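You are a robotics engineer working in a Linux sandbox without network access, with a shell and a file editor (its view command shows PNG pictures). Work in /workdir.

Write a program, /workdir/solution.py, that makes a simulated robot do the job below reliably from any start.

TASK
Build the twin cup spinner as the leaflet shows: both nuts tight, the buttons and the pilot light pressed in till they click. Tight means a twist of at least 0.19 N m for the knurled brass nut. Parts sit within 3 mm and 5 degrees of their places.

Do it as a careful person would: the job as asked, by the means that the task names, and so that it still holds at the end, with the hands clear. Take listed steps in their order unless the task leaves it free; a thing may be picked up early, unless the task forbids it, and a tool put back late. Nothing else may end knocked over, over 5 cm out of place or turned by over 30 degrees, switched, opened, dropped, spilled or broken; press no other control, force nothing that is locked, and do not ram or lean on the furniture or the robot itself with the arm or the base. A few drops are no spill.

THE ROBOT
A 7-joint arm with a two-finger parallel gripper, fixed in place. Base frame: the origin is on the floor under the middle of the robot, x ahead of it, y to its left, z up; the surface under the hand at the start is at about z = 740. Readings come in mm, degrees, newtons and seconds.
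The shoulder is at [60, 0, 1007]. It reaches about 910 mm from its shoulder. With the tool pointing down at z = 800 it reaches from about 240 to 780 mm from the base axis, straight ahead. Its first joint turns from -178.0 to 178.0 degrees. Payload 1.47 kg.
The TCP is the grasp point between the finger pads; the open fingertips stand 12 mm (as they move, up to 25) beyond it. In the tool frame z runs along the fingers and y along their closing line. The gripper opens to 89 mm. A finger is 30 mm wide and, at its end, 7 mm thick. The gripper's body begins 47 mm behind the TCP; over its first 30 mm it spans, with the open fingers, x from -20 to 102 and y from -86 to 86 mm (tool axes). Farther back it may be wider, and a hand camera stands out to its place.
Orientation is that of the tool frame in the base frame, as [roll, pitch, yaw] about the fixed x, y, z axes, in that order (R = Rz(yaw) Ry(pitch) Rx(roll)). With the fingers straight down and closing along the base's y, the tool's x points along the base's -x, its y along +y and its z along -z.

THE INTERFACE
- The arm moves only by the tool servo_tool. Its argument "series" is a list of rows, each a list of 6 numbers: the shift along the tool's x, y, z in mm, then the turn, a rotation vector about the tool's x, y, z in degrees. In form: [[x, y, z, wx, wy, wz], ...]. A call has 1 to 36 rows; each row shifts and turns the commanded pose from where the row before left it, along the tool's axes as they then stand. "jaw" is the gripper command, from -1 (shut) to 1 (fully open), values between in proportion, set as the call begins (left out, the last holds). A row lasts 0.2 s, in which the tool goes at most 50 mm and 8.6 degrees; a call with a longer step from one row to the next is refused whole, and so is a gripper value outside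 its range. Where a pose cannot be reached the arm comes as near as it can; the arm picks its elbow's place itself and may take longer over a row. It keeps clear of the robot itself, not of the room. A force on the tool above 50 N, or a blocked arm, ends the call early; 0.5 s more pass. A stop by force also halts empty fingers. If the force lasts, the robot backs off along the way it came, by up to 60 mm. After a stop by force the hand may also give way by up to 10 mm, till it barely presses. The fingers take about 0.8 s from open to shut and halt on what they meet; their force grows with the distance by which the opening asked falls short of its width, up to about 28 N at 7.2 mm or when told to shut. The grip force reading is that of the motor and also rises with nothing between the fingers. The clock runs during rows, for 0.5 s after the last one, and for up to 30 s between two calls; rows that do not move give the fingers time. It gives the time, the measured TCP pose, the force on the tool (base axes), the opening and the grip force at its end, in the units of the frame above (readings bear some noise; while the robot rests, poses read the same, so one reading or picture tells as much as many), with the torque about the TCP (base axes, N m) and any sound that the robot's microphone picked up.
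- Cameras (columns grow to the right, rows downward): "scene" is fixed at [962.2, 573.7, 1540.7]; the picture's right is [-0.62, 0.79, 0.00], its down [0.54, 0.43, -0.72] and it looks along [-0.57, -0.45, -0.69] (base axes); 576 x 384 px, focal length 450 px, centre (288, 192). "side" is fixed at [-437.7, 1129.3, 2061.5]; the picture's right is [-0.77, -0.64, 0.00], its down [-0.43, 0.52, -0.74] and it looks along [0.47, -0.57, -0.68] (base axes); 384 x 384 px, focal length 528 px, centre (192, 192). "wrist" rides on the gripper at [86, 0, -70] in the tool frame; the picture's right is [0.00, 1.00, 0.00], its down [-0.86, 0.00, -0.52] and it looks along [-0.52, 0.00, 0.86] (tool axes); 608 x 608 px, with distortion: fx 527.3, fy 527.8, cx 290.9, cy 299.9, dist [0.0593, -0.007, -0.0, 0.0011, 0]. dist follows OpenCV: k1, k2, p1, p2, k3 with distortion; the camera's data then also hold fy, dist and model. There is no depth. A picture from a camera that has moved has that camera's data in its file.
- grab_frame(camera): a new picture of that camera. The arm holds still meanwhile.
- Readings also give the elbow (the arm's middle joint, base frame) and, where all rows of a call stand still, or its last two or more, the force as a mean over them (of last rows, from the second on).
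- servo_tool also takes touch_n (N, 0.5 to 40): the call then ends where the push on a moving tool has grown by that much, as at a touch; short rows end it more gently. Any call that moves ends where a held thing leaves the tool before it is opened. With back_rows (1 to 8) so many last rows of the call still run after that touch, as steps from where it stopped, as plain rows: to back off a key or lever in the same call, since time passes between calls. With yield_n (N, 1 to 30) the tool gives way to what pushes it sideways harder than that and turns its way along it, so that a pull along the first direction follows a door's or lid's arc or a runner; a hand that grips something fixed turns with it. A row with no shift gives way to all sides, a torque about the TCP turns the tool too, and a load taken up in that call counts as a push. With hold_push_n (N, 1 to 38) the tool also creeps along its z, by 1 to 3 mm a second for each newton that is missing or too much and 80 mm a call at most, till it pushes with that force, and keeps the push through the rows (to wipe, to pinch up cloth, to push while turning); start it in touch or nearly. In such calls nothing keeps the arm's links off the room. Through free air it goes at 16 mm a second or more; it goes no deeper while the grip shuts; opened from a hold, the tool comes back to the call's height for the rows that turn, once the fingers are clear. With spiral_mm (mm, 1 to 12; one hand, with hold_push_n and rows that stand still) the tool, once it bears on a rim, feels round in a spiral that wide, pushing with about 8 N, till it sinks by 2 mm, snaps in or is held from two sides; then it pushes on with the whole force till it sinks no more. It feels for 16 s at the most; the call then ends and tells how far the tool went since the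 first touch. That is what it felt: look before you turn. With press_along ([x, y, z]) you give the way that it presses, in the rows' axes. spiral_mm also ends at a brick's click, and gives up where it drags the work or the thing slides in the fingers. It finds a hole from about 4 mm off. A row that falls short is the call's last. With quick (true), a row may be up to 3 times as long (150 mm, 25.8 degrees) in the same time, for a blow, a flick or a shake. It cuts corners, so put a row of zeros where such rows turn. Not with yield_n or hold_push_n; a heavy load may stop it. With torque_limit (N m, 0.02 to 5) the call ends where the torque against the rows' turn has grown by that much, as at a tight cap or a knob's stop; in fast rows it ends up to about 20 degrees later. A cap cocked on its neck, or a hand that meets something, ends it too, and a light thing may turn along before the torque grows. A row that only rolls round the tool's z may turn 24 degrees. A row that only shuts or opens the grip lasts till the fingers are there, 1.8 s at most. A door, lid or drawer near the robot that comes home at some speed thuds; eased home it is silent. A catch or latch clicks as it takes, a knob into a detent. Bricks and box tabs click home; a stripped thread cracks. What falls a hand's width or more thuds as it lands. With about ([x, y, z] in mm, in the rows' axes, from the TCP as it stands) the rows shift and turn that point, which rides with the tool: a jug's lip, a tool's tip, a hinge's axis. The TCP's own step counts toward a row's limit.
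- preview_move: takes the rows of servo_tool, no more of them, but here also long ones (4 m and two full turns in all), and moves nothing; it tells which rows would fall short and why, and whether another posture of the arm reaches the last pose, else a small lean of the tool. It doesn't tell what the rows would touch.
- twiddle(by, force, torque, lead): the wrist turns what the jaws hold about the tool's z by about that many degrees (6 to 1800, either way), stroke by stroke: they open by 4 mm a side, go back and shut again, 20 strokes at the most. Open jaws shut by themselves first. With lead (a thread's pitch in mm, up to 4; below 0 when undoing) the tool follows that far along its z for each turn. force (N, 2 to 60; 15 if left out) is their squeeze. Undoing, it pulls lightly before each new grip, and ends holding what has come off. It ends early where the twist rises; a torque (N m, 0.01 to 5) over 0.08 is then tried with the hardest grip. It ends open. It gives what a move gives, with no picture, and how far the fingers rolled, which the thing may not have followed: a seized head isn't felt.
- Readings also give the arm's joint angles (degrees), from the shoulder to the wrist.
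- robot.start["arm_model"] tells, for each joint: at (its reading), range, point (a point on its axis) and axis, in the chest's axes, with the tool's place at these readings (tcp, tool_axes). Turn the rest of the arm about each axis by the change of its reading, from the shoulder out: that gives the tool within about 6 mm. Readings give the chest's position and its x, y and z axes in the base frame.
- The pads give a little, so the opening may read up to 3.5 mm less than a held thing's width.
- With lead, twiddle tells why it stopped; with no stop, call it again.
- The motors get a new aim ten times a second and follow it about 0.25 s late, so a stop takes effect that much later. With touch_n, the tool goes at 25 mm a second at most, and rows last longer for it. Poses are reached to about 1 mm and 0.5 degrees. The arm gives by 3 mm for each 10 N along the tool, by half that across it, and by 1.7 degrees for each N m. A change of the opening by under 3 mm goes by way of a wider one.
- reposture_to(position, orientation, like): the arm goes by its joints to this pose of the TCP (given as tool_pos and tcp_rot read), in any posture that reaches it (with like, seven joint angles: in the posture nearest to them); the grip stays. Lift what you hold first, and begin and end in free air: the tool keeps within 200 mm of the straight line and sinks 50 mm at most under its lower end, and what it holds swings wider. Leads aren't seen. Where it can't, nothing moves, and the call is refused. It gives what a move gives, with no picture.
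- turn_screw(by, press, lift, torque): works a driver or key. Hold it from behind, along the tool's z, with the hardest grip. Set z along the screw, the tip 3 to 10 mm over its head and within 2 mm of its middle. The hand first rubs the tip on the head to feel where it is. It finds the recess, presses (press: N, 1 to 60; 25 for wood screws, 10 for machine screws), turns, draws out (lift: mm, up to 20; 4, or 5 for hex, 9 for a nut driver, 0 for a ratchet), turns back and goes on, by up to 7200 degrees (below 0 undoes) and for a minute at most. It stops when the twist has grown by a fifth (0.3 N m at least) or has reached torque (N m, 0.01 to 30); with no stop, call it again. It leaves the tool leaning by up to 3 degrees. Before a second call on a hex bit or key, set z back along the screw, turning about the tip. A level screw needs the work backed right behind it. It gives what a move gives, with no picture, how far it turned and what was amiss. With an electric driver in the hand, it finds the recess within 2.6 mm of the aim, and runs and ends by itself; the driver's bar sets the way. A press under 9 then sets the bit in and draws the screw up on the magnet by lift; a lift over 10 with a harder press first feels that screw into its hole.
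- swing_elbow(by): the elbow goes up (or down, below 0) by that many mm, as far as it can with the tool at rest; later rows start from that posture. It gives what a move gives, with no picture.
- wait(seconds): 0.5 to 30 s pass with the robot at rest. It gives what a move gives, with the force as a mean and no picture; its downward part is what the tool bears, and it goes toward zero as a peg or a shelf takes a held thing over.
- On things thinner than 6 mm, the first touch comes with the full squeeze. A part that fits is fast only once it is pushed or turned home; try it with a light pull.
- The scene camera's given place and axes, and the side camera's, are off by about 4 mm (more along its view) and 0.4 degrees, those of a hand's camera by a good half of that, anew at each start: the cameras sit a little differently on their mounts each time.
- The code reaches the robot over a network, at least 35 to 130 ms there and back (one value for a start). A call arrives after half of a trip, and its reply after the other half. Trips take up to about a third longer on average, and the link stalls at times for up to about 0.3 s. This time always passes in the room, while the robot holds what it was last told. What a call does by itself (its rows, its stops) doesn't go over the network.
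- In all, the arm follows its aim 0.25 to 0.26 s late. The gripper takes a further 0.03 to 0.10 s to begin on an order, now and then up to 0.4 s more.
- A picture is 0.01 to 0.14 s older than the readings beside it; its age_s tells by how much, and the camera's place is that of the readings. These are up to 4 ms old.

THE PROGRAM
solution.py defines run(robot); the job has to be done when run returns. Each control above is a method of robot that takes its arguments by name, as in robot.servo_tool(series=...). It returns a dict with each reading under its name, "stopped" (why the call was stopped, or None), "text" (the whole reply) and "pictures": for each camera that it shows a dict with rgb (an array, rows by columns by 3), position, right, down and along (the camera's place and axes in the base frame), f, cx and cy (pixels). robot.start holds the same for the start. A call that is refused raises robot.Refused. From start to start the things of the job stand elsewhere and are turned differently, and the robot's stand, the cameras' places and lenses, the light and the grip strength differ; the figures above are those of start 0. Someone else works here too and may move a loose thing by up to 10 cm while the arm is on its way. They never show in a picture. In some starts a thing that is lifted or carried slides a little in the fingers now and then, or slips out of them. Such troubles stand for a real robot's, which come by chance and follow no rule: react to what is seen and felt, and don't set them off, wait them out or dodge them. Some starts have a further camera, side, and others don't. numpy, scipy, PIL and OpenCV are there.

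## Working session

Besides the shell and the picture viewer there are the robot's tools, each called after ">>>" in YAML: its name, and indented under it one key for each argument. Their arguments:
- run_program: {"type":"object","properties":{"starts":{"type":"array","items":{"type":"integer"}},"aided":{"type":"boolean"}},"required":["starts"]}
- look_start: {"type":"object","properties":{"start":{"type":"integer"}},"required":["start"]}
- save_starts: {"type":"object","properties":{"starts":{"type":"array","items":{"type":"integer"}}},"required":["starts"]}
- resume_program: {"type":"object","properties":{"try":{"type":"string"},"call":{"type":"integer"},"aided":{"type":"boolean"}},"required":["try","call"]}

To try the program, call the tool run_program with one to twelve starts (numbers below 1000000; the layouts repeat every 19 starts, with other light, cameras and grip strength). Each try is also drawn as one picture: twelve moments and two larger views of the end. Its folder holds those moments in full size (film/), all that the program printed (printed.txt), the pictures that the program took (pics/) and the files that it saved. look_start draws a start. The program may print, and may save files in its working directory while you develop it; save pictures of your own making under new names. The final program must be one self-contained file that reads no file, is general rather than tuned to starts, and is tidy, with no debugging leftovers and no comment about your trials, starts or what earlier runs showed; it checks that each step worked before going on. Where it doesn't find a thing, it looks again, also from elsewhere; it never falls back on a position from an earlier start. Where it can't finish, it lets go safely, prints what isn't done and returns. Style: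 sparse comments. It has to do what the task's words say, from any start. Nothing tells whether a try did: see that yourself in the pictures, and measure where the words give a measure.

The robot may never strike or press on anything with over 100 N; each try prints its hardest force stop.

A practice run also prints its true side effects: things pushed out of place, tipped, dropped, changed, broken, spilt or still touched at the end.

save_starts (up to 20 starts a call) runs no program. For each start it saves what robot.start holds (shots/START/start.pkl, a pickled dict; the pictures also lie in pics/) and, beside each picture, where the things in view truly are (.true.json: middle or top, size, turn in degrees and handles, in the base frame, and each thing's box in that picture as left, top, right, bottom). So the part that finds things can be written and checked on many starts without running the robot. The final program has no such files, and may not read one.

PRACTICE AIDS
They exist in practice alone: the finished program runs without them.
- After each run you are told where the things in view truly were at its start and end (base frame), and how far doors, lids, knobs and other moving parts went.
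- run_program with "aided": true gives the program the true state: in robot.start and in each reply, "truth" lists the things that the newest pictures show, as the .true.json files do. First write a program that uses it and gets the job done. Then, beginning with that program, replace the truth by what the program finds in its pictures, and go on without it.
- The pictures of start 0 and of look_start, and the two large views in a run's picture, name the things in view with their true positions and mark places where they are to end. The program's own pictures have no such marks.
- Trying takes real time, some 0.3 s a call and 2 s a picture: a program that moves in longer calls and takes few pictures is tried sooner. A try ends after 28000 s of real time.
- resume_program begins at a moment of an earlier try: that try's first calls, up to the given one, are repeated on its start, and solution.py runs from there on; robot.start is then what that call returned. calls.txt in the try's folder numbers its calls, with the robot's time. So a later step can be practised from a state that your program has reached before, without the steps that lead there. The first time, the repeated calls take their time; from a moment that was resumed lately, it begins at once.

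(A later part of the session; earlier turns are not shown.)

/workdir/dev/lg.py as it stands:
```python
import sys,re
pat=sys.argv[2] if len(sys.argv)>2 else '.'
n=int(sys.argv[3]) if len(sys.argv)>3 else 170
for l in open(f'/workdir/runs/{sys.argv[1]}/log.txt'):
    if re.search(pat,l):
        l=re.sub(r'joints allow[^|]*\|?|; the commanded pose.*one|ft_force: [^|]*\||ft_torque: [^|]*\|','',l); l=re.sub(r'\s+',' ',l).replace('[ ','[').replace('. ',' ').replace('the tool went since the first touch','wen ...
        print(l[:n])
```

```bash
cd /workdir && cat src/e_kinds.py src/h_plan.py
```

```text
# ---------------------------------------------------------------- kinds of parts

SPIN = [turn(Z, a) for a in range(0, 360, 15)]
SAME, HALF, QUARTERS, FLIP = SPIN[:1], SPIN[::12], SPIN[::6], turn(X, 180)
SPIN_AND_FLIP = SPIN + [FLIP @ S for S in SPIN]

STANDOFF = 50
MAKESHIFT = 120  # grips of this cost only serve to bring a part to a better spot

Grip = collections.namedtuple("Grip", "T width cost")


def grips(centres, axes, width, depths, offsets=(0,), cost=0.0):
    """Ways to take a part across an axis; depths are those of the fingertips past the centre, the best first."""
    return [Grip(pose(centre, frame_yz(axis, turn(axis, pitch) @ (-X if abs(axis[2]) > 0.1 else -Z)))
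                 @ pose((offset, 0, depth - fingertip(width))), width, cost + 5 * k + abs(offset))
            for centre, axis, pitch, (k, depth), offset
            in itertools.product(centres, axes, range(0, 360, 15), enumerate(depths), offsets)]


def bezel_grips(height, width):
    return (grips([(0, 0, height)], [Y], width, (3.8, 5.5), (0, -5, 5, -9, 9))
            + grips([(0, 0, height)], [Y], width, (2, 0.5), (0, -5, 5, -9, 9, -12, 12), cost=MAKESHIFT)
            + grips([(0, 0, -0.6)], [Z, -Z], 21, (5, 2, -1), (0, -9, 9), cost=MAKESHIFT))


@functools.lru_cache(None)
def swept(width, play):
    """Points of the fingers as they come in open and shut on a part."""
    return np.vstack([fingers(width).cloud, fingers(width + play // 2).edge, fingers(width + play).cloud]
                     + [fingers(width + play).edge - back * Z for back in (12, 30, STANDOFF)])


PALM_SWEPT = np.vstack([PALM.cloud, PALM.edge - STANDOFF * Z])


class Kind:
    """turns leave a part the same and lookalikes nearly so; rests point up once it has settled from up to tilt degrees."""

    def __init__(self, name, shape, turns, rests, grips, marks=(), lookalikes=(), flat_top=False, tilt=0, close_up=None):
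        self.name, self.shape, self.turns, self.rests, self.all_grips = name, shape, np.array(turns), unit(rests), grips
        self.marks, self.lookalikes, self.flat_top, self.close_up = marks, lookalikes, flat_top, close_up or shape
        self.tilts = [turn(Y, a) for a in sorted(range(-tilt, tilt + 1, 15), key=abs)]
        self.round = len(turns) >= len(SPIN)

    def grips(self):
        def clear(grip):
            points = apply(grip.T, swept(round(grip.width) + 2, 16))
            return (PALM.distance(apply(inv(grip.T), self.shape.edge)).min() > 3
                    and self.shape.distance(points[norm(points, axis=1) < self.shape.radius + 9]).min() > 0.3)
        return list(filter(clear, self.all_grips))

    def attitudes(self):
        if self.round or self.shape.radius > 100:
            ups = [turn(Y, a) @ Z for a in range(0, 181, 30)]
        else:
            ups = [unit(up) for up in itertools.product((0, 1, -1), repeat=3) if any(up)]
        distinct = {}
        for R in (S @ swing(up, Z) for up in ups for S in SPIN):
            distinct.setdefault(min(map(tuple, np.round(R @ self.turns + 1e-4, 2).reshape(-1, 9).tolist())), R)
        return list(distinct.values())

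    def nearest(self, T, goal):
        """The pose that equals T by symmetry and is turned most like the goal."""
        R = T[:3, :3] @ self.turns
        R = R[(R * goal[:3, :3]).sum((1, 2)).argmax()]
        return pose(T[:3, 3], swing(goal[:3, 2], R[:, 2]) @ goal[:3, :3] if self.round else R)

    def levelled(self, T):
        """The pose tipped onto the nearest side that the part can rest on."""
        up = max((self.rests @ self.turns).reshape(-1, 3), key=lambda up: T[2, :3] @ up)
        return pose(T[:3, 3], swing(T[:3, :3] @ up, Z) @ T[:3, :3])

    def apart(self, T, goal):
        R = self.nearest(T, goal)[:3, :3] @ goal[:3, :3].T
        return norm(T[:3, 3] - goal[:3, 3]), np.degrees(norm(rotvec(R)))


motor = Kind("motor", MOTOR, SAME, [Z, Y, -Y, X, -Z],
             grips([(-12, 0, 15)], [Y, -Y], 46, (12, 7, 3), (0, -6, 6))
             + grips([(-12, 0, 0), (-12, 0, -15)], [Y, -Y], 46, (8, 4), cost=20)
             + grips([(-12, 18 * a, 21 * b) for a in SIDES for b in SIDES], [X, -X], 20, (9, 6, 3), cost=60)
             + grips([(-12, y, 0) for y in (-12, 0, 12)], [Z, -Z], 52, (8, 3), cost=60)
             + grips([(-30, 0, 4)], [turn(X, a) @ Y for a in range(0, 360, 30)], 27, (5,), (-10, 10), cost=MAKESHIFT),
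             marks=("brass", "black"), lookalikes=[turn(X, a) for a in (90, 180, 270)])
tube = Kind("spacer tube", TUBE, SPIN_AND_FLIP, [Z, X],
            grips([(0, 0, 36)], [Y], 14, (12, 8, 4.5), (0, -6, 6, -12, 12))
            + grips([(0, 0, z) for z in (0, 18, 36)], [Y], 14, (5, 1), cost=MAKESHIFT),
            flat_top=True)
hood = Kind("hood", HOOD, SAME, [Z, -Z, Y, -Y, -X, X],
            grips([(0, 0, 36)], [X, -X], 53, (14, 8), (0, -20, 20))
            + grips([(0, y, 36 * s) for y in (-45, 0, 45) for s in SIDES], [X, -X], 53, (14,), cost=40)
            + grips([(0, 80 * a, 30 * b) for a in SIDES for b in SIDES], [X, -X], 53, (22, 14), cost=MAKESHIFT)
            + grips([(0, 98.5 * s, -45) for s in SIDES], [Y, -Y], 3, (13,), cost=MAKESHIFT),
            flat_top=True, lookalikes=[turn(Z, 180), FLIP, turn(Y, 180)])
nut = Kind("nut", NUT, SPIN, [Z, X, -Z],
           grips([(0, 0, 2)], [Y], 25.2, (5.5, 3.5), (0, -5, 5, -10, 10))
           + grips([(0, 0, 0)], [Z, -Z], 14, (7, 4, 0), (0, -8, 8), cost=10)
           + grips([(0, 0, 2)], [Y], 25.2, (3.5, 1), (0, -5, 5, -10, 10, -13, 13), cost=MAKESHIFT),
           marks=("brass",), lookalikes=[FLIP], flat_top=True, tilt=30, close_up=PLAIN_NUT)
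button = Kind("button", BUTTON, SPIN, [Z, X, -Z], bezel_grips(0.8, 21), marks=("red", "black"), tilt=15)
pilot = Kind("pilot light", PILOT, SPIN, [Z, X, -Z], bezel_grips(1.2, 17), marks=("green", "black"), tilt=15)
post = Kind("roller post", POST, HALF, [Z, X, Y, -Z],
            grips([(0, 0, 9)], [X], 10, (12, 7)) + grips([(0, 0, 10)], [Y], 42, (12, 7, 3), (0, -12, 12), cost=8)
            + grips([(0, 0, -10)], [Y], 42, (7, 3), (0, -12, 12), cost=20)
            + grips([(0, 0, -9), (0, 10, 0)], [X, -X], 10, (12, 7), cost=20),
            flat_top=True, lookalikes=[turn(X, a) for a in (90, 180, 270)])
roller = Kind("roller", ROLLER, SPIN_AND_FLIP, [X, Z],
              grips([(0, 0, 0)], [Z], 26.8, (7, 4), (0, -7, 7)) + grips([(0, 0, 0)], [Z], 26.8, (0,), (0, -12, 12), cost=40)
              + grips([(0, 0, 9.7)], [Y], 18, (4, 2), (0, -9, 9), cost=MAKESHIFT),
              marks=("yellow",), tilt=30)
pan = Kind("drip pan", PAN, HALF, [Z, -Z, X],
           grips([(0, 0, 2)], [Y], 54, (3.3, 1), (0, -10, 10)) + grips([(0, 0, 2)], [X], 80, (3.3,), (0, -12, 12), cost=60)
           + grips([(28, 0, 0), (-28, 0, 0)], [Y], 54, (4, 1), (0, -10, 10), cost=40),
           marks=("pink",), lookalikes=[FLIP], flat_top=True, tilt=60)
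foam_arm = Kind("foam arm", FOAM_ARM, QUARTERS, [X],
                grips([(0, 0, -38)], [S @ Y for S in SPIN[:6]], 21.8, (8, 5))
                + grips([(0, 0, 56)], [S @ Y for S in SPIN[:6]], 47.6, (10,), cost=40)
                + grips([(0, 0, 0)], [S @ Y for S in SPIN[:6]], 21.8, (8, 4), cost=40),
                marks=("orange",), lookalikes=[turn(Z, a) for a in (30, 60)])

# How far a fastener stands over its seat before it is tightened or pressed.
PROUD = {nut: 6.0, button: 1.2, pilot: 1.2}


class Place:
    """Where a part belongs; it is guided over the last entry mm, by the part at another place if it has a host."""

    def __init__(self, kind, at, R, entry, host=None):
        self.kind, self.T, self.entry, self.host = kind, pose(at, R), entry, host
        self.part, self.tries = None, 0

    def holds(self, T):
        """Whether a part at T sits here; a fastener may still stand proud."""
        proud = np.clip(T[2, 3] - self.T[2, 3], 0, PROUD.get(self.kind, 0))
        distance, twist = self.kind.apart(shifted(T, -proud * Z), self.T)
        return distance < 2.6 and twist < (10 if self.kind in PROUD else 4.5)

    @property
    def goal(self):
        if self.host is None or self.host.part is None:
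            return self.T
        host = self.host.kind.nearest(self.host.part.T, self.host.T)
        mate = apply(self.T, (0, 0, -92)) if self.kind is foam_arm else self.T[:3, 3]
        moved = (apply(host @ inv(self.host.T), mate) - mate) * (1, 1, 0)
        yaw = heading((host[:3, :3] @ self.host.T[:3, :3].T)[:, 0]) if self.kind is roller else 0
        return pose(self.T[:3, 3] + moved, turn(Z, yaw) @ self.T[:3, :3])


def leaflet():
    upright, across, lying = np.eye(3), turn(Z, -90), turn(X, 90)
    motors = [Place(motor, (-42 * s, 106, 62), across, 13) for s in SIDES]
    cover = Place(hood, (0, 124, 55), across, 112)
    posts = [Place(post, (-42 * s, -12, 29), across, 14) for s in SIDES]
    return [*motors,
            *(Place(tube, (-84 * s, 124, 53), upright, 112) for s in SIDES),
            cover,
            *(Place(nut, (-84 * s, 124, 111), upright, 14) for s in SIDES),
            Place(pilot, (0, 124, 107.1), upright, 8, cover),
            *(Place(button, (-38 * s, 124, 107.6), upright, 8, cover) for s in SIDES),
            *posts,
            *(Place(roller, (host.T[0, 3] - 11 * s, -12, 47.5), lying, 13, host) for host in posts for s in SIDES),
            *(Place(pan, (-42 * s, -86, 14), across, 5) for s in SIDES),
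            *(Place(foam_arm, (host.T[0, 3], -16.7, 64), lying, 13, host) for host in motors)]


# ---------------------------------------------------------------- planning

TUCKED = np.radians([np.nan, -25, 0, 128, 0, 77, np.nan])

# Tool poses for pushing a thing at the origin along x; the leaning ones pass close by a wall.
PUSHERS = [T @ pose(-fingertip(0) * Z) for S in HALF
           for T in (pose(-15 * X, S @ FLIP), pose(-7 * X, S @ QUARTERS[1] @ FLIP) @ pose(8 * X, turn(Y, -15)))]

Option = collections.namedtuple("Option", "cost opening T")
Move = collections.namedtuple("Move", "start grip opening target final")


class Planner:
    """Chooses grips, viewpoints and ways over a relief; shunned are tool poses that have led to trouble."""

    def __init__(self, arm, relief, shunned):
        self.arm, self.relief, self.shunned = arm, relief, shunned
        self.tight, self.easy, self.near, self.wide = (relief.grown(margin) for margin in (1, 4, 8, 20))

    def jaws(self, T, width, least):
        """The cost of having the hand at a pose, and the widest opening that it has room for."""
        if self.near.room(apply(T, PALM_SWEPT)) > 4:
            for cost, relief, play in ((0, self.easy, 18), (4, self.easy, 10), (12, self.easy, 6),
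                                       (20, self.tight, 10), (32, self.tight, 6)):
                play = min(play, 88 - round(width))
                if relief.room(apply(T, swept(round(width), play))) > least:
                    return cost, width + play
        return np.inf, 0

    def distrust(self, poses):
        return sum(50 * (norm((poses - T)[:, :3, 3], axis=1) < 30) * (norm((poses - T)[:, :3, :3], axis=(1, 2)) < 0.5)
                   for T in self.shunned)

    def rate(self, poses, widths, rise, least=0.8):
        """Costs (infinite where the hand cannot go) and openings for tool poses."""
        lean = np.degrees(np.arccos(np.clip(-poses[:, 2, 2], -1, 1)))
        slope = np.degrees(np.arcsin(np.clip(np.abs(poses[:, 2, 1]), 0, 1)))
        lowest = (poses[:, 2, 3] + fingertip(widths) * poses[:, 2, 2] - 15 * np.abs(poses[:, 2, 0])
                  - (widths / 2 + 7) * np.abs(poses[:, 2, 1]))
        costs, openings = np.full(len(poses), np.inf), np.zeros(len(poses))
        rows = np.flatnonzero((lean < 62) & (slope < 36) & (lowest > TABLE + least))
        if len(rows):
            q, reached = self.arm.solve(poses[rows])
            for nearby in (poses[rows] @ pose(-STANDOFF * Z), pose(rise * Z) @ poses[rows]):
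                reached &= self.arm.solve(nearby, seed=q, spare=2)[1]
            reached &= self.wide.room(self.arm.underside(q)) > 10
            for i, joints in zip(rows[reached], q[reached]):
                cost, openings[i] = self.jaws(poses[i], widths[i], least)
                costs[i] = cost + 0.5 * lean[i] + 0.5 * slope[i] + self.arm.kinematics.strain(joints)
        return costs + self.distrust(poses), openings

    def options(self, kind, T, grips, rise=70, least=0.8):
        """For each grip that suits a part at T: its cost, the opening, and the part's pose turned to match."""
        turned = np.array([T @ pose(R=S) for S in kind.turns])
        poses = np.array([turned @ grip.T for grip in grips.values()]).reshape(-1, 4, 4)
        widths = np.repeat([grip.width for grip in grips.values()], len(turned))
        costs, openings = (a.reshape(-1, len(turned)) for a in self.rate(poses, widths, rise, least))
        return {key: Option(row.min(), opening[row.argmin()], turned[row.argmin()])
                for key, row, opening in zip(grips, costs, openings) if row.min() < np.inf}

    def leeway(self):
        """How far level ground reaches around each place."""
        z = self.relief.z
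        level = (cv2.morphologyEx(z, cv2.MORPH_GRADIENT, np.ones((3, 3))) < 0.5) & (z < 1)
        level &= on_table(np.dstack(np.indices(z.shape)) + Relief.CORNER, 0)
        return Relief(cv2.distanceTransform(level.astype(np.uint8), cv2.DIST_L2, 5))

    def free_spots(self, cloud, turns, origin, away):
        """Level places well within reach, at least away mm from the origin, and the turns in which a part fits there."""
        radius = norm(cloud[:, :2], axis=1).max()
        spots = np.mgrid[-200:220:5, -500:620:5, 0:1].reshape(3, -1).T.astype(float)
        spots[:, 2], room = self.relief.under(spots), self.leeway.under(spots)
        air = Relief(cv2.distanceTransform((self.relief.z < 25).astype(np.uint8), cv2.DIST_L2, 5)).under(spots)
        reach, trip = (norm((spots - p)[:, :2], axis=1) for p in (self.arm.shoulder, origin))
        score = (np.minimum(room, radius + 60) + 0.6 * np.minimum(air, 140) - 0.06 * trip
                 - 0.3 * np.abs(reach - 490) - np.maximum(0, reach - 680))
        score[(room < min(radius, 30) + 8) | (trip < away)] = -np.inf
        while score.max() > -np.inf:
            spot = spots[score.argmax()]
            spins = [S for S in turns if self.leeway.under(spot + cloud @ S.T).min() > 7]
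            if spins:
                yield spot, spins
            score[norm(spots - spot, axis=1) < (50 if spins else 25)] = -np.inf

    @staticmethod
    def usable(kind, up, grips):
        """The grips that suit a part lying on open ground with this side up."""
        ups = up @ kind.turns
        floor = (kind.shape.cloud @ up).min()

        def suits(grip):
            x, y, z, height = (ups @ grip.T[:3]).T
            palm = height - 47 * z + np.minimum(104 * x, -22 * x) - 86 * np.abs(y)
            tips = height + fingertip(grip.width) * z - 15 * np.abs(x) - (grip.width / 2 + 10) * np.abs(y)
            return np.any((z < -0.48) & (palm > floor + 4) & (tips > floor + 0.3))
        return {key: grip for key, grip in grips.items() if suits(grip)}

    def staging(self, kind, up, tilt, takes, onward, *whence):
        """A move to a free spot, where the part settles from a tilt with this side up, ready for an onward grip."""
        grips = self.usable(kind, tilt @ up, {key: kind.grips[key] for key in takes})
        grips = {key: grips[key] for key in best([(-takes[key].cost - grips[key].cost, key) for key in grips], 12)}
        onward, R = self.usable(kind, up, onward), swing(up, Z) @ tilt.T
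        cloud = kind.shape.cloud @ R.T
        sink = (cloud[:, 2].min() - (kind.shape.cloud @ up).min()) * Z
        turns = SAME if kind.round and abs(R[2, 2]) > 0.99 else SPIN[::2]
        for spot, spins in itertools.islice(self.free_spots(cloud, turns, *whence), 12 if grips else 0):
            moves, rated = [], []
            for S in spins:
                target = pose(spot - cloud[:, 2].min() * Z, S @ R)
                puts = self.options(kind, target, grips, least=0.3)
                costs = {key: takes[key].cost + puts[key].cost + grips[key].cost for key in puts}
                moves += [(costs[key], key, puts[key].T, shifted(target @ pose(R=tilt), sink))
                          for key in sorted(costs, key=costs.get)[:1]]
            for cost, key, target, settled in sorted(moves, key=lambda row: row[0]):
                if len(rated) < 4:
                    further = [option.cost + onward[k].cost for k, option in self.options(kind, settled, onward).items()]
                    rated += [(-cost - min(further), (key, target))] if further else []
            if rated:
                return best(rated, 1)[0]
        return None

    def transfer(self, kind, T, place=None):
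        """The next move that brings a part nearer to its place, or else out of the way."""
        def move(key, target, final):
            return Move(takes[key].T, every[key], takes[key].opening, target, final)

        onward = every = dict(enumerate(kind.grips))
        takes = self.options(kind, T, every)
        if place and takes:
            fitting = {key: grip for key, grip in every.items()
                       if grip.cost < MAKESHIFT and (kind is not nut or grip.T[2, 2] < -0.9 and grip.cost < 6)}
            puts = self.options(kind, place.goal, fitting, place.entry + 25, least=0.3)
            for key in best([(-takes[key].cost - puts[key].cost - every[key].cost, key) for key in takes if key in puts], 1):
                return move(key, puts[key].T, True)
            onward = {key: every[key] for key in puts}
        rests = list(kind.rests)
        while rests and onward and takes:
            nearer = [up for up in rests if self.usable(kind, up, onward)]
            for tilt, up in itertools.product(kind.tilts, nearer):
                staged = self.staging(kind, up, tilt, takes, onward, T[:3, 3], 0 if place else 170)
                if staged:
                    return move(*staged, False)
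            rests = [up for up in rests if not any(up is done for done in nearer)]
            onward = {key: grip for tilt, up in itertools.product(kind.tilts, nearer)
                      for key, grip in self.usable(kind, tilt @ up, every).items()}
        return None

    def vacant(self, kind, T):
        return on_table(T[:3, 3], 25) and self.relief.room(apply(T, kind.shape.cloud)) > -1.5

    def shoves(self, kind, T):
        """Strokes of the shut fingers against a part, each with where it should slide to, the most promising first."""
        cloud = kind.shape.cloud @ T[:3, :3].T
        spread = np.mean(norm(cloud[:, :2], axis=1) ** 2)
        beside = Planner(self.arm, self.relief.plus([(kind.shape, T)]), self.shunned)
        shares, found = (0, -0.75, 0.75) if kind.shape.radius > 30 else (0,), []
        for S, share, length in itertools.product(SPIN[::2], shares, (30, 40 + kind.shape.radius / 2)):
            ahead, aside, _ = (cloud @ S).T
            offset = share * (aside.max() if share > 0 else -aside.min())
            contact = T[:3, 3] + S @ (ahead[np.abs(aside - offset) < 10].min(), offset, 0)
            moved = T
            for _ in range(5):
                lever = np.cross(Z, apply(moved @ inv(T), contact) - moved[:3, 3])
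                spin = length / 5 * lever @ S[:, 0] / (spread + lever @ lever)
                moved = pose(moved[:3, 3] + length / 5 * S[:, 0] - spin * lever, turn(Z, np.degrees(spin)) @ moved[:3, :3])
            if not self.vacant(kind, moved):
                continue
            strokes = []
            for pusher in PUSHERS:
                stroke = np.array([pose(contact + s * S[:, 0], S) @ pusher for s in np.linspace(-14, length, 5)])
                stroke[:, 2, 3] += 2 - min(self.easy.room(apply(at, swept(0, 6))) for at in stroke)
                cost = self.rate(stroke, np.zeros(5), STANDOFF)[0].max() + beside.rate(stroke[:1], np.zeros(1), STANDOFF)[0][0]
                if cost < np.inf and stroke[0, 2, 3] - fingertip(0) < T[2, 3] + cloud[:, 2].max() - 4:
                    strokes.append((-cost, stroke[[0, -1]]))
            promise = self.leeway.under(moved[:3, 3]) - 0.3 * abs(norm((moved[:3, 3] - self.arm.shoulder)[:2]) - 490)
            found += [(promise, (stroke, moved)) for stroke in best(strokes, 1)]
        return best(found, len(found))

    def headroom(self, relief, poses, q, load=()):
        hand = np.vstack([fingers(round(max(self.arm.width, 0))).edge[::2], PALM.cloud[::2], *load])
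        points = hand @ poses[:, :3, :3].transpose(0, 2, 1) + poses[:, None, :3, 3]
        return min(relief.room(points).min(), relief.room(self.arm.underside(q)).min())

    def ladder(self, T, heights, seed):
        """A pose raised to each of the heights, or as far as the arm reaches, with its joint angles."""
        poses = np.array([T] + [shifted(T, max(0, height - T[2, 3]) * Z) for height in heights])
        q, reached = self.arm.solve(poses, seed=seed, spare=1)
        return [(poses[k], q[k]) for k in np.cumsum(np.cumprod(reached[1:]))]

    def way(self, goal, load):
        """A pose over the start, and legs from there to one over the goal, along which the joints turn evenly."""
        arm, start = self.arm, self.arm.aim
        low = min(start[2, 3], goal[2, 3])
        if not load and norm((goal - start)[:2, 3]) > 200:
            low = max(low, 160)
        heights = low + np.array([0, 15, 30, 50, 70, 90, 110, 135, 160, 200, 250, 300])
        rungs = list(zip(self.ladder(start, heights, arm.joints), self.ladder(goal, heights, arm.solve([goal], spare=1)[0])))
        for relief, tuck, ((first, a), (last, b)) in itertools.product((self.wide, self.near), (0, 0.3, 1), rungs):
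            stops = [a, *(q + tuck * np.nan_to_num(TUCKED - q) for q in (a, b) if tuck), b]
            q = np.vstack([np.linspace(p, n, 25 + 24 * int(np.degrees(abs(n[0] - p[0])) / 55))[1:] for p, n in zip(stops, stops[1:])])
            across = inv(arm.camera.work) @ arm.kinematics.forward(q)[0]
            if self.headroom(relief, across, q, load) > 12:
                return first, np.array([*across[:-1], last]).reshape(-1, 24, 4, 4)
        raise Trouble("there is no free way")

    def viewpoint(self, target, distances, slants, earlier=(), radius=0):
        """A tool pose that shows the target, near the present one and from a side not yet seen."""
        mount, outward = self.arm.camera.mount, heading(target - self.arm.shoulder)
        rows = list(itertools.product(enumerate(distances), range(-150, 151, 30), (-14, 0, 15, 31, 48, 66)))
        poses = np.array([pose(target, turn(Z, outward + yaw) @ turn(Y, -pitch) @ FLIP)
                          @ pose(-mount[:3, 3] - distance * mount[:3, :3] @ (0, -0.1, 1)) for (_, distance), yaw, pitch in rows])
        q, reached = self.arm.solve(poses)
        eyes = (poses @ mount)[:, :3, 3]
        sights = unit(eyes - target)
        slant = np.degrees(np.arccos(sights[:, 2]))
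        lines = target + sights[:, None] * np.arange(radius + 8, 160, 3)[:, None]
        cost = (np.array([12 * k for (k, _), _, _ in rows]) + np.degrees(np.abs(q - self.arm.joints)).max(1) / 8
                + 1.5 * np.abs(slant - np.clip(slant, *slants)) + 80 * (self.near.room(lines) < 0) + self.distrust(poses))
        if earlier:
            cost -= [min(60, *(angle(sight, view.eye - target) for view in earlier))
                     + min(gap(T, view.tool)[1] for view in earlier) / 6 for sight, T in zip(sights, poses)]
        for i in np.flatnonzero(reached)[np.argsort(cost[reached])]:
            if self.headroom(self.wide, poses[i:i + 1], q[i:i + 1]) > 25:
                return poses[i]
        raise Trouble("there is no place to look from")
```

```bash
cd /workdir && python3 dev/lg.py 015_start37 'DROP|TROUBLE|SKIPPED|spot|tube|shove' 200 | head -50; echo; python3 dev/lg.py 015_start33 'DROP|TROUBLE|SKIPPED|spot|tube|shove' 200 | head -70
```

```text
[67|102s] spot hood [((0.65), [10.0, 218.0, 49.0])] 
[67|111s] spot foam arm [((0.58), [95.0, -286.0, 29.0]), ((0.55), [15.0, -285.0, 30.0])] 
[67|122s] spot drip pan [((0.53), [-188.0, -190.0, 7.0]), ((0.47), [-181.0, -429.0, 7.0]), ((0.27), [-177.0, -425.0, 29.0])] 
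[67|137s] spot button [((0.64), [3.0, 411.0, 11.0]), ((0.6), [-138.0, 148.0, 11.0])] 
[67|143s] spot pilot light [((0.54), [-182.0, 99.0, 11.0])] 
[67|162s] spot roller post [((0.57), [-160.0, -50.0, 23.0]), ((0.56), [-160.0, 20.0, 23.0]), ((0.19), [-185.0, 348.0, 23.0])] 
[67|196s] spot spacer tube [((0.74), [-81.0, 380.0, 48.0]), ((0.66), [-81.0, 320.0, 47.0]), ((0.18), [-99.0, -54.0, 51.0])] 
[67|229s] spot motor [((0.48), [84.0, 352.0, 26.0]), ((0.46), [-91.0, 483.0, 14.0])] 
[67|335s] spot roller [((0.46), [-55.0, -375.0, 13.0]), ((0.46), [-55.0, -255.0, 14.0]), ((0.46), [-55.0, -195.0, 14.0]), ((0.43), [-55.0, -315.0, 14.0]), ((0.14), [-214.0, 154.0, 1.0])] 
[67|358s] spot nut [((0.61), [-148.0, 57.0, 7.0]), ((0.4), [-216.0, 155.0, -5.0])] 
[85|389s] DROP motor [85.9 273.9 166 0.2 0.1 -85.2] 
[88|391s] TROUBLE dropped 
[114|434s] spot motor [((0.3), [-130.0, 212.0, 35.0]), ((0.29), [108.0, 489.0, 17.0])] 
[174|493s] spot motor [((0.46), [122.0, 514.0, 10.0])] 
[264|598s] ==== place 2 spacer tube robot time 423.40 [0.8, -9.2, -1.1, 140.3, 19.2, 50.5, -102.7] 
[272|604s] inspect spacer tube [-80.2 319.9 46.8 -0 0 -7.1] 0.80 99.00 [71, 72] 
[272|614s] plan spacer tube True [-80.2 319.9 95.8 180 0 37.9] [84 124 102.1 180 0 15 ] 14 32.00 0.00 
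[282|628s] DROP spacer tube [-81 320.4 138.8 -0.1 -0.2 -142.2] 
[285|630s] TROUBLE dropped 
[311|656s] spot spacer tube [((0.75), [-80.0, 380.0, 47.0]), ((0.73), [-80.0, 320.0, 47.0])] 
[311|656s] ==== place 2 spacer tube robot time 500.20 [36.6, 6.8, 6.4, 98.9, -0.9, 74.4, -24.6] 
[317|662s] inspect spacer tube [-80.1 380 46.9 0 0 0.2] 0.72 99.00 [83, 84] 
[323|696s] inspect spacer tube [-80 380 46.9 -0 -0 0.5] 0.69 99.00 [85, 86] 
[323|728s] PRINT Trying again: there is no way to take the spacer tube 
[323|728s] TROUBLE there is no way to take the spacer tube 
[336|746s] ==== place 2 spacer tube robot time 556.90 [-39.5, -43.3, -0.2, 166.8, 61.1, 46.4, -99.5] 
[342|751s] inspect spacer tube [-80.2 380.3 47.1 -0 0 -7.5] 0.79 99.00 [91, 92] 
[348|786s] inspect spacer tube [-80 380.3 46.7 0 0 -1.1] 0.64 99.00 [93, 94] 
[348|799s] PRINT Trying again: there is no way to take the spacer tube 
[348|799s] TROUBLE there is no way to take the spacer tube 
[362|815s] SKIPPED spacer tube 
[362|815s] ==== place 3 spacer tube robot time 613.30 [25.5, -9.3, 3.7, 137.1, -49.7, 71.4, 124.6] 
[368|820s] inspect spacer tube [-80.2 379.9 47 -0 0 -14.5] 0.72 99.00 [99, 100] 
[368|925s] PRINT Trying again: there is no way to take the spacer tube 
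[368|925s] TROUBLE there is no way to take the spacer tube 
[381|946s] ==== place 3 spacer tube robot time 672.90 [-39.7, -43.2, -0.3, 166.7, 61.2, 46.8, -99.8] 
[387|951s] inspect spacer tube [-80.4 379.8 47 -0 0 -15.6] 0.79 99.00 [105, 106] 
[387|1032s] PRINT Trying again: there is no way to take the spacer tube 
[387|1032s] TROUBLE there is no way to take the spacer tube 
[400|1054s] SKIPPED spacer tube 
[416|1080s] DROP hood [10.4 216.7 122 -0.1 -0.2 -90 ] 
[419|1082s] TROUBLE dropped 
[447|1110s] spot hood [((0.75), [11.0, 217.0, 49.0])] 
[500|1182s] DROP nut [-148.1 57 34.1 0.3 0.1 63.1] 
[503|1183s] TROUBLE dropped 
[531|1208s] spot nut [((0.48), [-149.0, 57.0, 7.0])] 
[752|1717s] TROUBLE the fingers missed the button 
[858|1838s] DROP button [3.5 411.5 38.5 1 -6.3 -144.6] 
[861|1839s] TROUBLE dropped 
[889|1863s] spot button [((0.69), [4.0, 412.0, 11.0])] 

[70|110s] spot hood [((0.69), [20.0, 233.0, 49.0])] 
[70|119s] spot foam arm [((0.64), [15.0, -285.0, 30.0]), ((0.6), [95.0, -285.0, 30.0])] 
[70|131s] spot drip pan [((0.65), [-178.0, -312.0, 8.0]), ((0.61), [-151.0, -204.0, 8.0])] 
[70|140s] spot button [((0.78), [21.0, 405.0, 10.0]), ((0.7), [-172.0, 259.0, 11.0])] 
[70|146s] spot pilot light [((0.72), [-152.0, -84.0, 10.0])] 
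[70|171s] spot roller post [((0.59), [-160.0, -50.0, 23.0]), ((0.57), [-160.0, 20.0, 23.0]), ((0.33), [-187.0, 333.0, 25.0])] 
[70|200s] spot spacer tube [((0.84), [-80.0, 380.0, 47.0]), ((0.77), [-81.0, 320.0, 47.0]), ((0.29), [96.0, -184.0, 84.0])] 
[70|289s] spot motor [((0.62), [94.0, 421.0, 26.0]), ((0.59), [-49.0, 483.0, 14.0]), ((0.07), [-134.0, 52.0, 36.0])] 
[70|319s] spot roller [((0.58), [-55.0, -375.0, 14.0]), ((0.55), [-55.0, -195.0, 14.0]), ((0.53), [-55.0, -255.0, 14.0]), ((0.52), [-55.0, -315.0, 14.0]), ((0.1), [-136.0, 56.0, 15.0])] 
[70|329s] spot nut [((0.7), [-137.0, 55.0, 7.0]), ((0.68), [-135.0, 318.0, 7.0])] 
[116|398s] DROP motor [-52.2 478.9 132.2 0.1 -0.1 72.9] 
[119|400s] TROUBLE dropped 
[146|432s] spot motor [((0.6), [-52.0, 479.0, 14.0])] 
[163|452s] TROUBLE the held thing left the tool 
[191|505s] spot motor [((0.38), [-71.0, 465.0, 13.0]), ((0.13), [-48.0, 479.0, 22.0])] 
[203|532s] inspect spacer tube [-79.7 379.9 47.2 -0 0 1 ] 0.87 99.00 [54, 55] 
[203|537s] plan spacer tube False [-79.7 379.9 96.2 180 0 31 ] [-185 180 96.1 180 0 15 ] 14 32.00 0.00 
[214|550s] DROP spacer tube [-91.9 315.5 171.9 -0.1 -0.3 -154.1] 
[217|551s] TROUBLE dropped 
[243|575s] spot spacer tube [((0.81), [-80.0, 320.0, 47.0]), ((0.17), [-155.0, 238.0, 47.0])] 
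[338|692s] ==== place 2 spacer tube robot time 554.10 [67.6, 33.1, -25.7, 87.4, 32.0, 65.8, 76.1] 
[346|700s] inspect spacer tube [-79.8 319.7 46.9 -0 -0 1.4] 0.75 99.00 [83, 84] 
[352|735s] inspect spacer tube [-79.7 319.9 46.9 -0 0 1 ] 0.83 99.00 [85, 86] 
[352|760s] PRINT Trying again: there is no way to take the spacer tube 
[352|760s] TROUBLE there is no way to take the spacer tube 
[366|779s] ==== place 2 spacer tube robot time 609.40 [40.8, 21.0, 0.9, 89.8, -0.4, 54.0, 0.2] 
[372|785s] inspect spacer tube [-80.1 319.8 46.9 0 -0 1.5] 0.78 99.00 [91, 92] 
[378|804s] inspect spacer tube [-79.9 320 47 -0 0 0.7] 0.79 99.00 [93, 94] 
[378|813s] PRINT Trying again: there is no way to take the spacer tube 
[378|813s] TROUBLE there is no way to take the spacer tube 
[393|830s] SKIPPED spacer tube 
[393|830s] ==== place 3 spacer tube robot time 662.20 [36.6, 23.0, 2.5, 86.3, 8.3, 58.2, -36.3] 
[399|836s] inspect spacer tube [-79.7 319.6 46.8 -0 0 -2.9] 0.60 99.00 [99, 100] 
[399|924s] PRINT Trying again: there is no way to take the spacer tube 
[399|924s] TROUBLE there is no way to take the spacer tube 
[414|946s] ==== place 3 spacer tube robot time 721.80 [36.8, 23.3, 2.5, 85.8, 8.0, 58.5, -35.9] 
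[420|951s] inspect spacer tube [-79.9 319.8 47.1 -0 0 -2.8] 0.62 99.00 [105, 106] 
[420|1017s] PRINT Trying again: there is no way to take the spacer tube 
[420|1017s] TROUBLE there is no way to take the spacer tube 
[435|1039s] SKIPPED spacer tube 
[450|1066s] DROP hood [20.4 232.3 73.7 0.2 -0.1 91.8] 
[453|1071s] TROUBLE dropped 
[483|1104s] spot hood [((0.76), [20.0, 235.0, 48.0])] 
[540|1181s] DROP nut [-146.9 -179.3 76.5 0.1 0.2 67.6] 
[543|1183s] TROUBLE dropped 
[571|1215s] spot nut [] 
[631|1274s] spot nut [((0.82), [-135.0, 318.0, 7.0])] 
[648|1305s] TROUBLE there is no way to take the nut 
[679|1349s] TROUBLE there is no way to take the nut 
[696|1369s] SKIPPED nut 
[703|1393s] TROUBLE there is no way to take the nut 
[727|1440s] TROUBLE there is no way to take the nut 
[743|1464s] SKIPPED nut 
[796|1539s] TROUBLE the fingers met something beside the button 
[830|1589s] DROP button [-171.5 258.4 114.8 -0.2 -1.1 -64 ] 
[833|1591s] TROUBLE dropped 
[861|1624s] spot button [((0.83), [-171.0, 259.0, 11.0])] 
[975|1794s] DROP roller post [-160.2 20 49.4 -0.1 -0 90 ] 
[978|1797s] TROUBLE dropped 
[1006|1828s] spot roller post [((0.65), [-166.0, 19.0, 23.0]), ((0.13), [-160.0, -46.0, 69.0])] 
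[1085|1936s] DROP roller [13.1 -112.5 67.2 -89.9 -30.2 -179.9] 
[1088|1940s] TROUBLE dropped 
[1116|1973s] spot roller [((0.6), [60.0, -110.0, 15.0])] 
[1286|2237s] DROP drip pan [-178.6 -312.6 35.3 -3.2 -0.3 158.8] 
[1289|2239s] TROUBLE dropped 
[1317|2280s] spot drip pan [((0.72), [-178.0, -311.0, 7.0])] 
[1364|2349s] DROP foam arm [12.7 -286.9 126.3 -150.9 -89.6 -119.2] 
[1367|2352s] TROUBLE dropped 
[1418|2414s] spot foam arm [((0.71), [15.0, -288.0, 30.0])] 
[1437|2440s] TROUBLE the foam arm is not in the fingers as it was 
```

```bash
cd /workdir && cat dev/h.py dev/drop.py; cat src/f_kin.py
```

```text
import time,glob,os
exec(open('/workdir/dev/data.py').read())
for f in sorted(glob.glob('/workdir/src/*.py')): exec(compile(open(f).read(),f,'exec'))
np.set_printoptions(precision=2,suppress=True,linewidth=160)
def toolpose(r): return pose(r['tool_pos'],Rotation.from_euler('xyz',r['tcp_rot'],degrees=True).as_matrix())
def show(T): return np.r_[T[:3,3],Rotation.from_matrix(T[:3,:3]).as_euler('xyz',degrees=True)].round(2)
def load(s,cal=True):
    st=start(s); d=survey(s); cam=Camera(st['pictures']['wrist'],toolpose(st)); cam.work=d['W']@pose([-10,0,752])
    vs=[View(v['pic'],cam,pose(v['p'],v['R']),88.5) for v in d['views']]
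    f=f'/workdir/dev/cal/{s}.pkl'
    if cal and os.path.exists(f): cam.__dict__.update(pickle.load(open(f,'rb')))
    return cam,vs,d
def overlay(items,v,size=450,full=False,pad=12):
    uvs=[v.project(apply(T,sh.outline(apply(inv(T),v.eye),1/v.focal[0])[0])) for sh,T in items]
    uv=np.vstack(uvs); uv=uv[((uv>0)&(uv<607)).all(1)]
    if full or len(uv)<2: c=np.array([304,304.]); h=304
    else: c=(uv.min(0)+uv.max(0))/2; h=(uv.max(0)-uv.min(0)).max()/2+pad
    k=size/2/h
    im=cv2.warpAffine((255*(v.rgb[:,:,::-1]/255)**.75).astype(np.uint8),np.array([[k,0,k*(h-c[0])],[0,k,k*(h-c[1])]]),(size,size),flags=cv2.INTER_CUBIC)
    for u in (uv-c+h)*k: cv2.circle(im,tuple((u*16).astype(int)),14,(255,255,0),-1,cv2.LINE_AA,4)
    return im
class Log:
    def __init__(s,run):
        s.d=d=pickle.load(open(f'/workdir/runs/{run}/log.pkl','rb')); s.cam=Camera.__new__(Camera); s.cam.__dict__.update(d['cam']); s._v={}
        s.ev=d['ev']
    def v(s,i):
        if i not in s._v:
            e=s.d['views'][i]; s._v[i]=View({**e['pic'],'rgb':cv2.imdecode(e['pic']['rgb'],1)},s.cam,e['hand'],e['width']); s._v[i].id=i
        return s._v[i]
    def find(s,tag=None,kind=None): return [(t,k) for t,k in s.ev if (tag is None or t in tag) and (kind is None or k['kind']==kind)]
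    def others(s,k): return FIXTURES+[(globals()[n],T) for n,T in k.get('others',[])]
import types
def restore(run,key):
    L=Log(run); st=dict(L.d['start']); st['pictures']=start(0)['pictures']; job=Job(types.SimpleNamespace(start=st)); job.arm.camera=L.cam
    S=L.d['snap'][key]
    for p,T in zip(job.parts,S['parts']): p.T=None if T is None else np.array(T)
    for p,i in zip(job.places,S['places']): p.part=None if i is None else job.parts[i]
    job.arm.commanded=np.array(S['commanded']); return L,job
def scene(s,i=0):
    cam,vs,d=load(s); job=Job(types.SimpleNamespace(start=start(s))); job.arm.camera=cam
    for p,T in zip(job.parts,pickle.load(open(f'/workdir/dev/cal/parts{s}.pkl','rb'))): p.T=T
    for place,part in list(zip(job.places,job.parts))[:i]: part.T=place.T; place.part=part
    return job,job.parts[i],job.places[i]
def plan_view(job,x=(-260,300),y=(-480,600),k=.5):
    z=job.planner().relief.z; im=cv2.applyColorMap(np.clip(22*np.sqrt(z+13),0,255).astype(np.uint8),cv2.COLORMAP_TURBO)
    sh=apply(inv(job.arm.camera.work),job.arm.kinematics.points[0])[:2]-Relief.CORNER
    for r in (260,720,840): cv2.circle(im,(int(sh[1]),int(sh[0])),r,(255,255,255),1)
    im=im[x[0]+450:x[1]+450,y[0]+750:y[1]+750][::-1,::-1]
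    return cv2.resize(im,None,fx=k,fy=k,interpolation=cv2.INTER_AREA)

# ---- dev: let go of one part of each kind on the way
import random
_RNG, _DROPPED, _travel, _b2 = random.Random(), set(), Job.travel, Job.build
def _t(self, goal, planner=None):
    arm = self.arm
    if self.held and self.held.kind.name not in _DROPPED and _RNG.random() < (0.35 if self.held.kind is hood else 0.6):
        _DROPPED.add(self.held.kind.name)
        first, legs = self.planner().way(goal, [apply(self.grasp, self.held.kind.shape.cloud[::2])])
        u = _RNG.uniform(-0.8, 0.8)
        arm.move(between(arm.aim, first, min(1, max(0.01, 1 + u / 0.6))), 35)
        if u > 0.05: arm.follow(legs.reshape(-1, 4, 4)[:1 + int(u * 24 * len(legs))], 30)
        LOG('DROP', self.held.kind.name, SHOW(arm.tool @ self.grasp))
        try: arm.open(min(88, arm.width + 5))
        finally: arm.call('wait', seconds=0.5); arm.open(0)
        raise Trouble('dropped')
    return _travel(self, goal, planner)
Job.travel = _t
def _b3(self, place):
    if 'seeded' not in _ST: _ST['seeded'] = _RNG.seed(str(self.arm.robot.start['tool_pos']) + str(self.arm.robot.start['ft_force']))
    if place.tries > 9 or _ST.get('lost', 0) > 1:
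        LOG('SKIPPED', place.kind.name); _ST['lost'] = 0
        place.part = min((p for p in self.loose if p.kind is place.kind), key=lambda p: 1e4 if p.T is None else gap(p.T, place.T)[0]); place.kind = Kind('skipped', PLATE, SAME, [Z], [])
        for p in self.places:
            if p.host is place: p.host = None; p.tries = 9
        return
    try: return _b2(self, place)
    except Trouble as e:
        _ST['lost'] = _ST.get('lost', 0) + 1 if 'not found' in str(e) or 'no way to take' in str(e) else 0
        raise
Job.build = _b3
print = lambda *a: LOG('PRINT', *a)
# ---------------------------------------------------------------- the arm

STRAIGHT_ELBOW = 23


class Kinematics:
    def __init__(self, start):
        model = start["arm_model"]
        chest = pose(start["chest position"], np.array(start["chest axes"], float).T)
        self.at = np.radians(model["at"])
        self.low, self.high = np.radians(model["range"]).T
        self.points = apply(chest, model["point"])
        self.axes = unit(np.array(model["axis"]) @ chest[:3, :3].T)
        axes = np.array(model["tool_axes"], float)
        self.tool = chest @ pose(model["tcp"], frame_yz(axes[1], axes[2]))

    def forward(self, q):
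        """Tool poses, joint points and joint axes for rows of joint angles."""
        n = len(q)
        R, p = np.tile(np.eye(3), (n, 1, 1)), np.zeros((n, 3))
        points, axes = np.zeros((n, 7, 3)), np.zeros((n, 7, 3))
        for j, (point, axis) in enumerate(zip(self.points, self.axes)):
            points[:, j], axes[:, j] = R @ point + p, R @ axis
            K = np.cross(np.eye(3), axis)
            a = (q[:, j] - self.at[j])[:, None, None]
            R = R @ (np.eye(3) + np.sin(a) * K + (1 - np.cos(a)) * (K @ K))
            p = points[:, j] - R @ point
        T = np.tile(np.eye(4), (n, 1, 1))
        T[:, :3, :3], T[:, :3, 3] = R, p
        return T @ self.tool, points, axes

    def elbow_up(self, goals):
        wrist = goals[:, :3, 3] - 245 * goals[:, :3, 2] - self.points[0]
        q = np.tile(np.radians([0.0, 10, 0, 105, 0, 65, 0]), (len(goals), 1))
        q[:, 0] = np.arctan2(wrist[:, 1], wrist[:, 0])
        D = self.forward(q)[0][:, :3, :3].transpose(0, 2, 1) @ goals[:, :3, :3]
        q[:, 6] = np.arctan2(D[:, 1, 0] - D[:, 0, 1], D[:, 0, 0] + D[:, 1, 1])
        return q

    def solve(self, goals, seed=None, spare=4):
        """Joint angles for tool poses, and which of the poses are reached with some degrees to spare."""
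        goals = np.array(goals, float).reshape(-1, 4, 4)
        q = self.elbow_up(goals) if seed is None else np.array(np.broadcast_to(seed, (len(goals), 7)))
        low, high = self.low + np.radians(spare), self.high - np.radians(spare)
        low[3], high[3] = np.radians(STRAIGHT_ELBOW + 2 * spare), self.high[3] - np.radians(spare / 4)
        ease = np.array([1, 1, 0.35, 1, 1, 1, 1])
        for _ in range(22):
            T, points, axes = self.forward(q)
            miss = np.hstack([(goals[:, :3, 3] - T[:, :3, 3]) / 300,
                              rotvec(goals[:, :3, :3] @ T[:, :3, :3].transpose(0, 2, 1))])
            if np.abs(miss).max() < 5e-4:
                break
            J = np.concatenate([np.cross(axes, T[:, None, :3, 3] - points) / 300, axes], 2) * ease[:, None]
            step = (J @ np.linalg.solve(J.transpose(0, 2, 1) @ J + 1e-3 * np.eye(6), miss[..., None]))[..., 0] * ease
            step *= np.minimum(1, 0.5 / np.maximum(np.abs(step).max(1, keepdims=True), 1e-9))
            q = np.clip(q + step, low, high)
        return q, (np.abs(miss).max(1) < 4e-3) & (np.abs(q[:, 2]) < np.radians(60))

    def strain(self, q):
        """Grows as joints near their limits, the elbow straightens or the arm turns back toward the mast."""
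        spare = np.degrees(np.minimum(q - self.low, self.high - q))
        shoulder, _, _, elbow, _, _, roll = np.degrees(q)
        return np.maximum(0, 14 - spare).sum() + max(0, 50 - elbow) / 2 + max(0, shoulder - 90) / 2 + abs(roll) / 25

    def underside(self, q):
        """Points on the lower side of the forearm and the wrist."""
        T, points, _ = self.forward(q)
        chain = np.concatenate([np.linspace(points[:, 3], points[:, 5], 8, axis=1),
                                np.linspace(points[:, 5], T[:, :3, 3] - 180 * T[:, :3, 2], 3, axis=1)], 1)
        around = 62 * unit([d for d in itertools.product((-1, 0, 1), (-1, 0, 1), (-1, 0)) if any(d)])
        return (chain[:, :, None] + around).reshape(len(q), -1, 3)


STILL = [[0.0] * 6]


class Trouble(Exception):
    """A step went wrong and may be tried anew."""


class Refusal(Trouble):
    """The robot did not take a call."""


def between(a, b, share):
    spin = Rotation.from_rotvec(share * rotvec(b[:3, :3] @ a[:3, :3].T)).as_matrix()
    return pose(a[:3, 3] + share * (b[:3, 3] - a[:3, 3]), spin @ a[:3, :3])


def gap(a, b):
    return norm(b[:3, 3] - a[:3, 3]), np.degrees(norm(rotvec(b[:3, :3] @ a[:3, :3].T)))


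def paced(path, step):
    """One pose for each row along a path, easing in and out."""
    lengths = [max(d / step, a / min(8.0, step / 3.5), 1e-6) for d, a in map(gap, path, path[1:])]
    ends, marks = np.r_[0, np.cumsum(lengths)], [0.0]
    while marks[-1] < ends[-1]:
        marks.append(marks[-1] + min(1, 0.25 + 0.5 * np.sqrt(min(marks[-1], ends[-1] - marks[-1]))))
    places = np.interp(np.array(marks[1:]) * ends[-1] / marks[-1], ends, np.arange(len(path))) - 1e-9
    return [between(path[int(at)], path[int(at) + 1], at % 1) for at in places]


class Arm:
    """The robot, moved by poses of the work frame."""

    def __init__(self, robot):
        self.robot, self.reading = robot, robot.start
        self.kinematics = Kinematics(robot.start)
        self.camera = Camera(robot.start["pictures"]["wrist"], self.measured)
        self.commanded = self.measured
        self.opening = 88.0
        self.heard = ""

    @property
    def measured(self):
        return pose(self.reading["tool_pos"], Rotation.from_euler("xyz", self.reading["tcp_rot"], degrees=True).as_matrix())

    @property
    def tool(self):
        return inv(self.camera.work) @ self.measured

    @property
    def aim(self):
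        return inv(self.camera.work) @ self.commanded

    @property
    def shoulder(self):
        return apply(inv(self.camera.work), self.kinematics.points[0])

    @property
    def joints(self):
        return np.radians(self.reading["joint angles"])

    @property
    def width(self):
        return self.reading["width"]

    @property
    def holding(self):
        return self.width > 1.2

    def solve(self, poses, **options):
        return self.kinematics.solve(self.camera.work @ np.array(poses), **options)

    def underside(self, q):
        return apply(inv(self.camera.work), self.kinematics.underside(q))

    def call(self, control, **arguments):
        try:
            self.reading = getattr(self.robot, control)(**arguments)
        except self.robot.Refused as refusal:
            raise Refusal(f"{control} was refused: {refusal}")
        self.heard += self.reading["text"]
        return self.reading["stopped"]

    def feel(self, control, **arguments):
        """A call in which the robot finds its own way."""
        stopped = self.call(control, **arguments)
        self.commanded = self.measured
        return stopped

    def follow(self, path, step, **options):
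        poses = [self.commanded] + [self.camera.work @ T for T in paced([self.aim, *path], step)]
        for first in range(0, len(poses) - 1, 36):
            some = poses[first:first + 37]
            rows = [inv(a) @ b for a, b in zip(some, some[1:])]
            stopped = self.call("servo_tool", **options,
                                series=[[*D[:3, 3].tolist(), *np.degrees(rotvec(D[:3, :3])).tolist()] for D in rows])
            self.commanded = some[-1]
            if stopped and "as was asked" in stopped:
                way = unit(some[-1][:3, 3] - some[0][:3, 3])
                self.commanded = shifted(some[-1], way * (way @ (self.measured[:3, 3] - some[-1][:3, 3])))
                return True
            if stopped or gap(self.commanded, self.measured)[0] > 15:
                self.commanded = self.measured
                raise Trouble(stopped or "the arm fell short")
        return False

    def move(self, goal, step=20):
        if max(gap(self.aim, goal)) > 0.01:
            self.follow([goal], step)

    def home_in(self, goal, point):
        """Nudges the hand till a point that rides with it stands over its goal; the joints move in small steps."""
        for k in range(8):
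            miss = (apply(goal, point) - apply(self.tool, point)) * (1, 1, 0)
            if norm(miss) < 0.25 + 0.03 * k:
                break
            ahead = (apply(self.aim, point) - apply(goal, point)) * (1, 1, 0)
            lean = pose(point, turn(turn(Z, 137 * k) @ X, 0.12 * min(k, 1))) @ pose(-point)
            self.move(shifted(goal @ lean, 0.6 * (ahead + miss)))

    def touch(self, goal, force, step=1.0):
        """Goes straight toward the goal; tells whether it met something."""
        return self.follow([goal], step, touch_n=force)

    def twist(self, degrees, limit):
        """Turns the hand clockwise about the vertical; tells whether the twist against it rose to the limit."""
        down = -self.commanded[2, :3]
        stopped = self.call("servo_tool", series=[[0, 0, 0, *(4 * down).tolist()]] * (degrees // 4), torque_limit=limit)
        self.commanded = self.measured if stopped else self.commanded @ pose(R=turn(down, degrees))
        if stopped and "torque grew" not in stopped:
            raise Trouble(stopped)
        return bool(stopped)

    def open(self, width):
        if abs(width - self.opening) > 0.5:
            self.opening = width
            self.call("servo_tool", series=STILL * 3, jaw=float(np.clip(width / 44 - 1, -1, 1)))

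    def reposture(self, goal):
        T = self.camera.work @ goal
        self.call("reposture_to", position=T[:3, 3].tolist(), like=np.degrees(self.solve([goal])[0][0]).tolist(),
                  orientation=Rotation.from_matrix(T[:3, :3]).as_euler("xyz", degrees=True).tolist())
        self.commanded = T
        if self.reading["stopped"]:
            self.commanded = self.measured
            raise Trouble(self.reading["stopped"])

    def picture(self):
        self.call("wait", seconds=0.5)
        return View(self.robot.grab_frame(camera="wrist")["pictures"]["wrist"], self.camera, self.measured, self.width)
```

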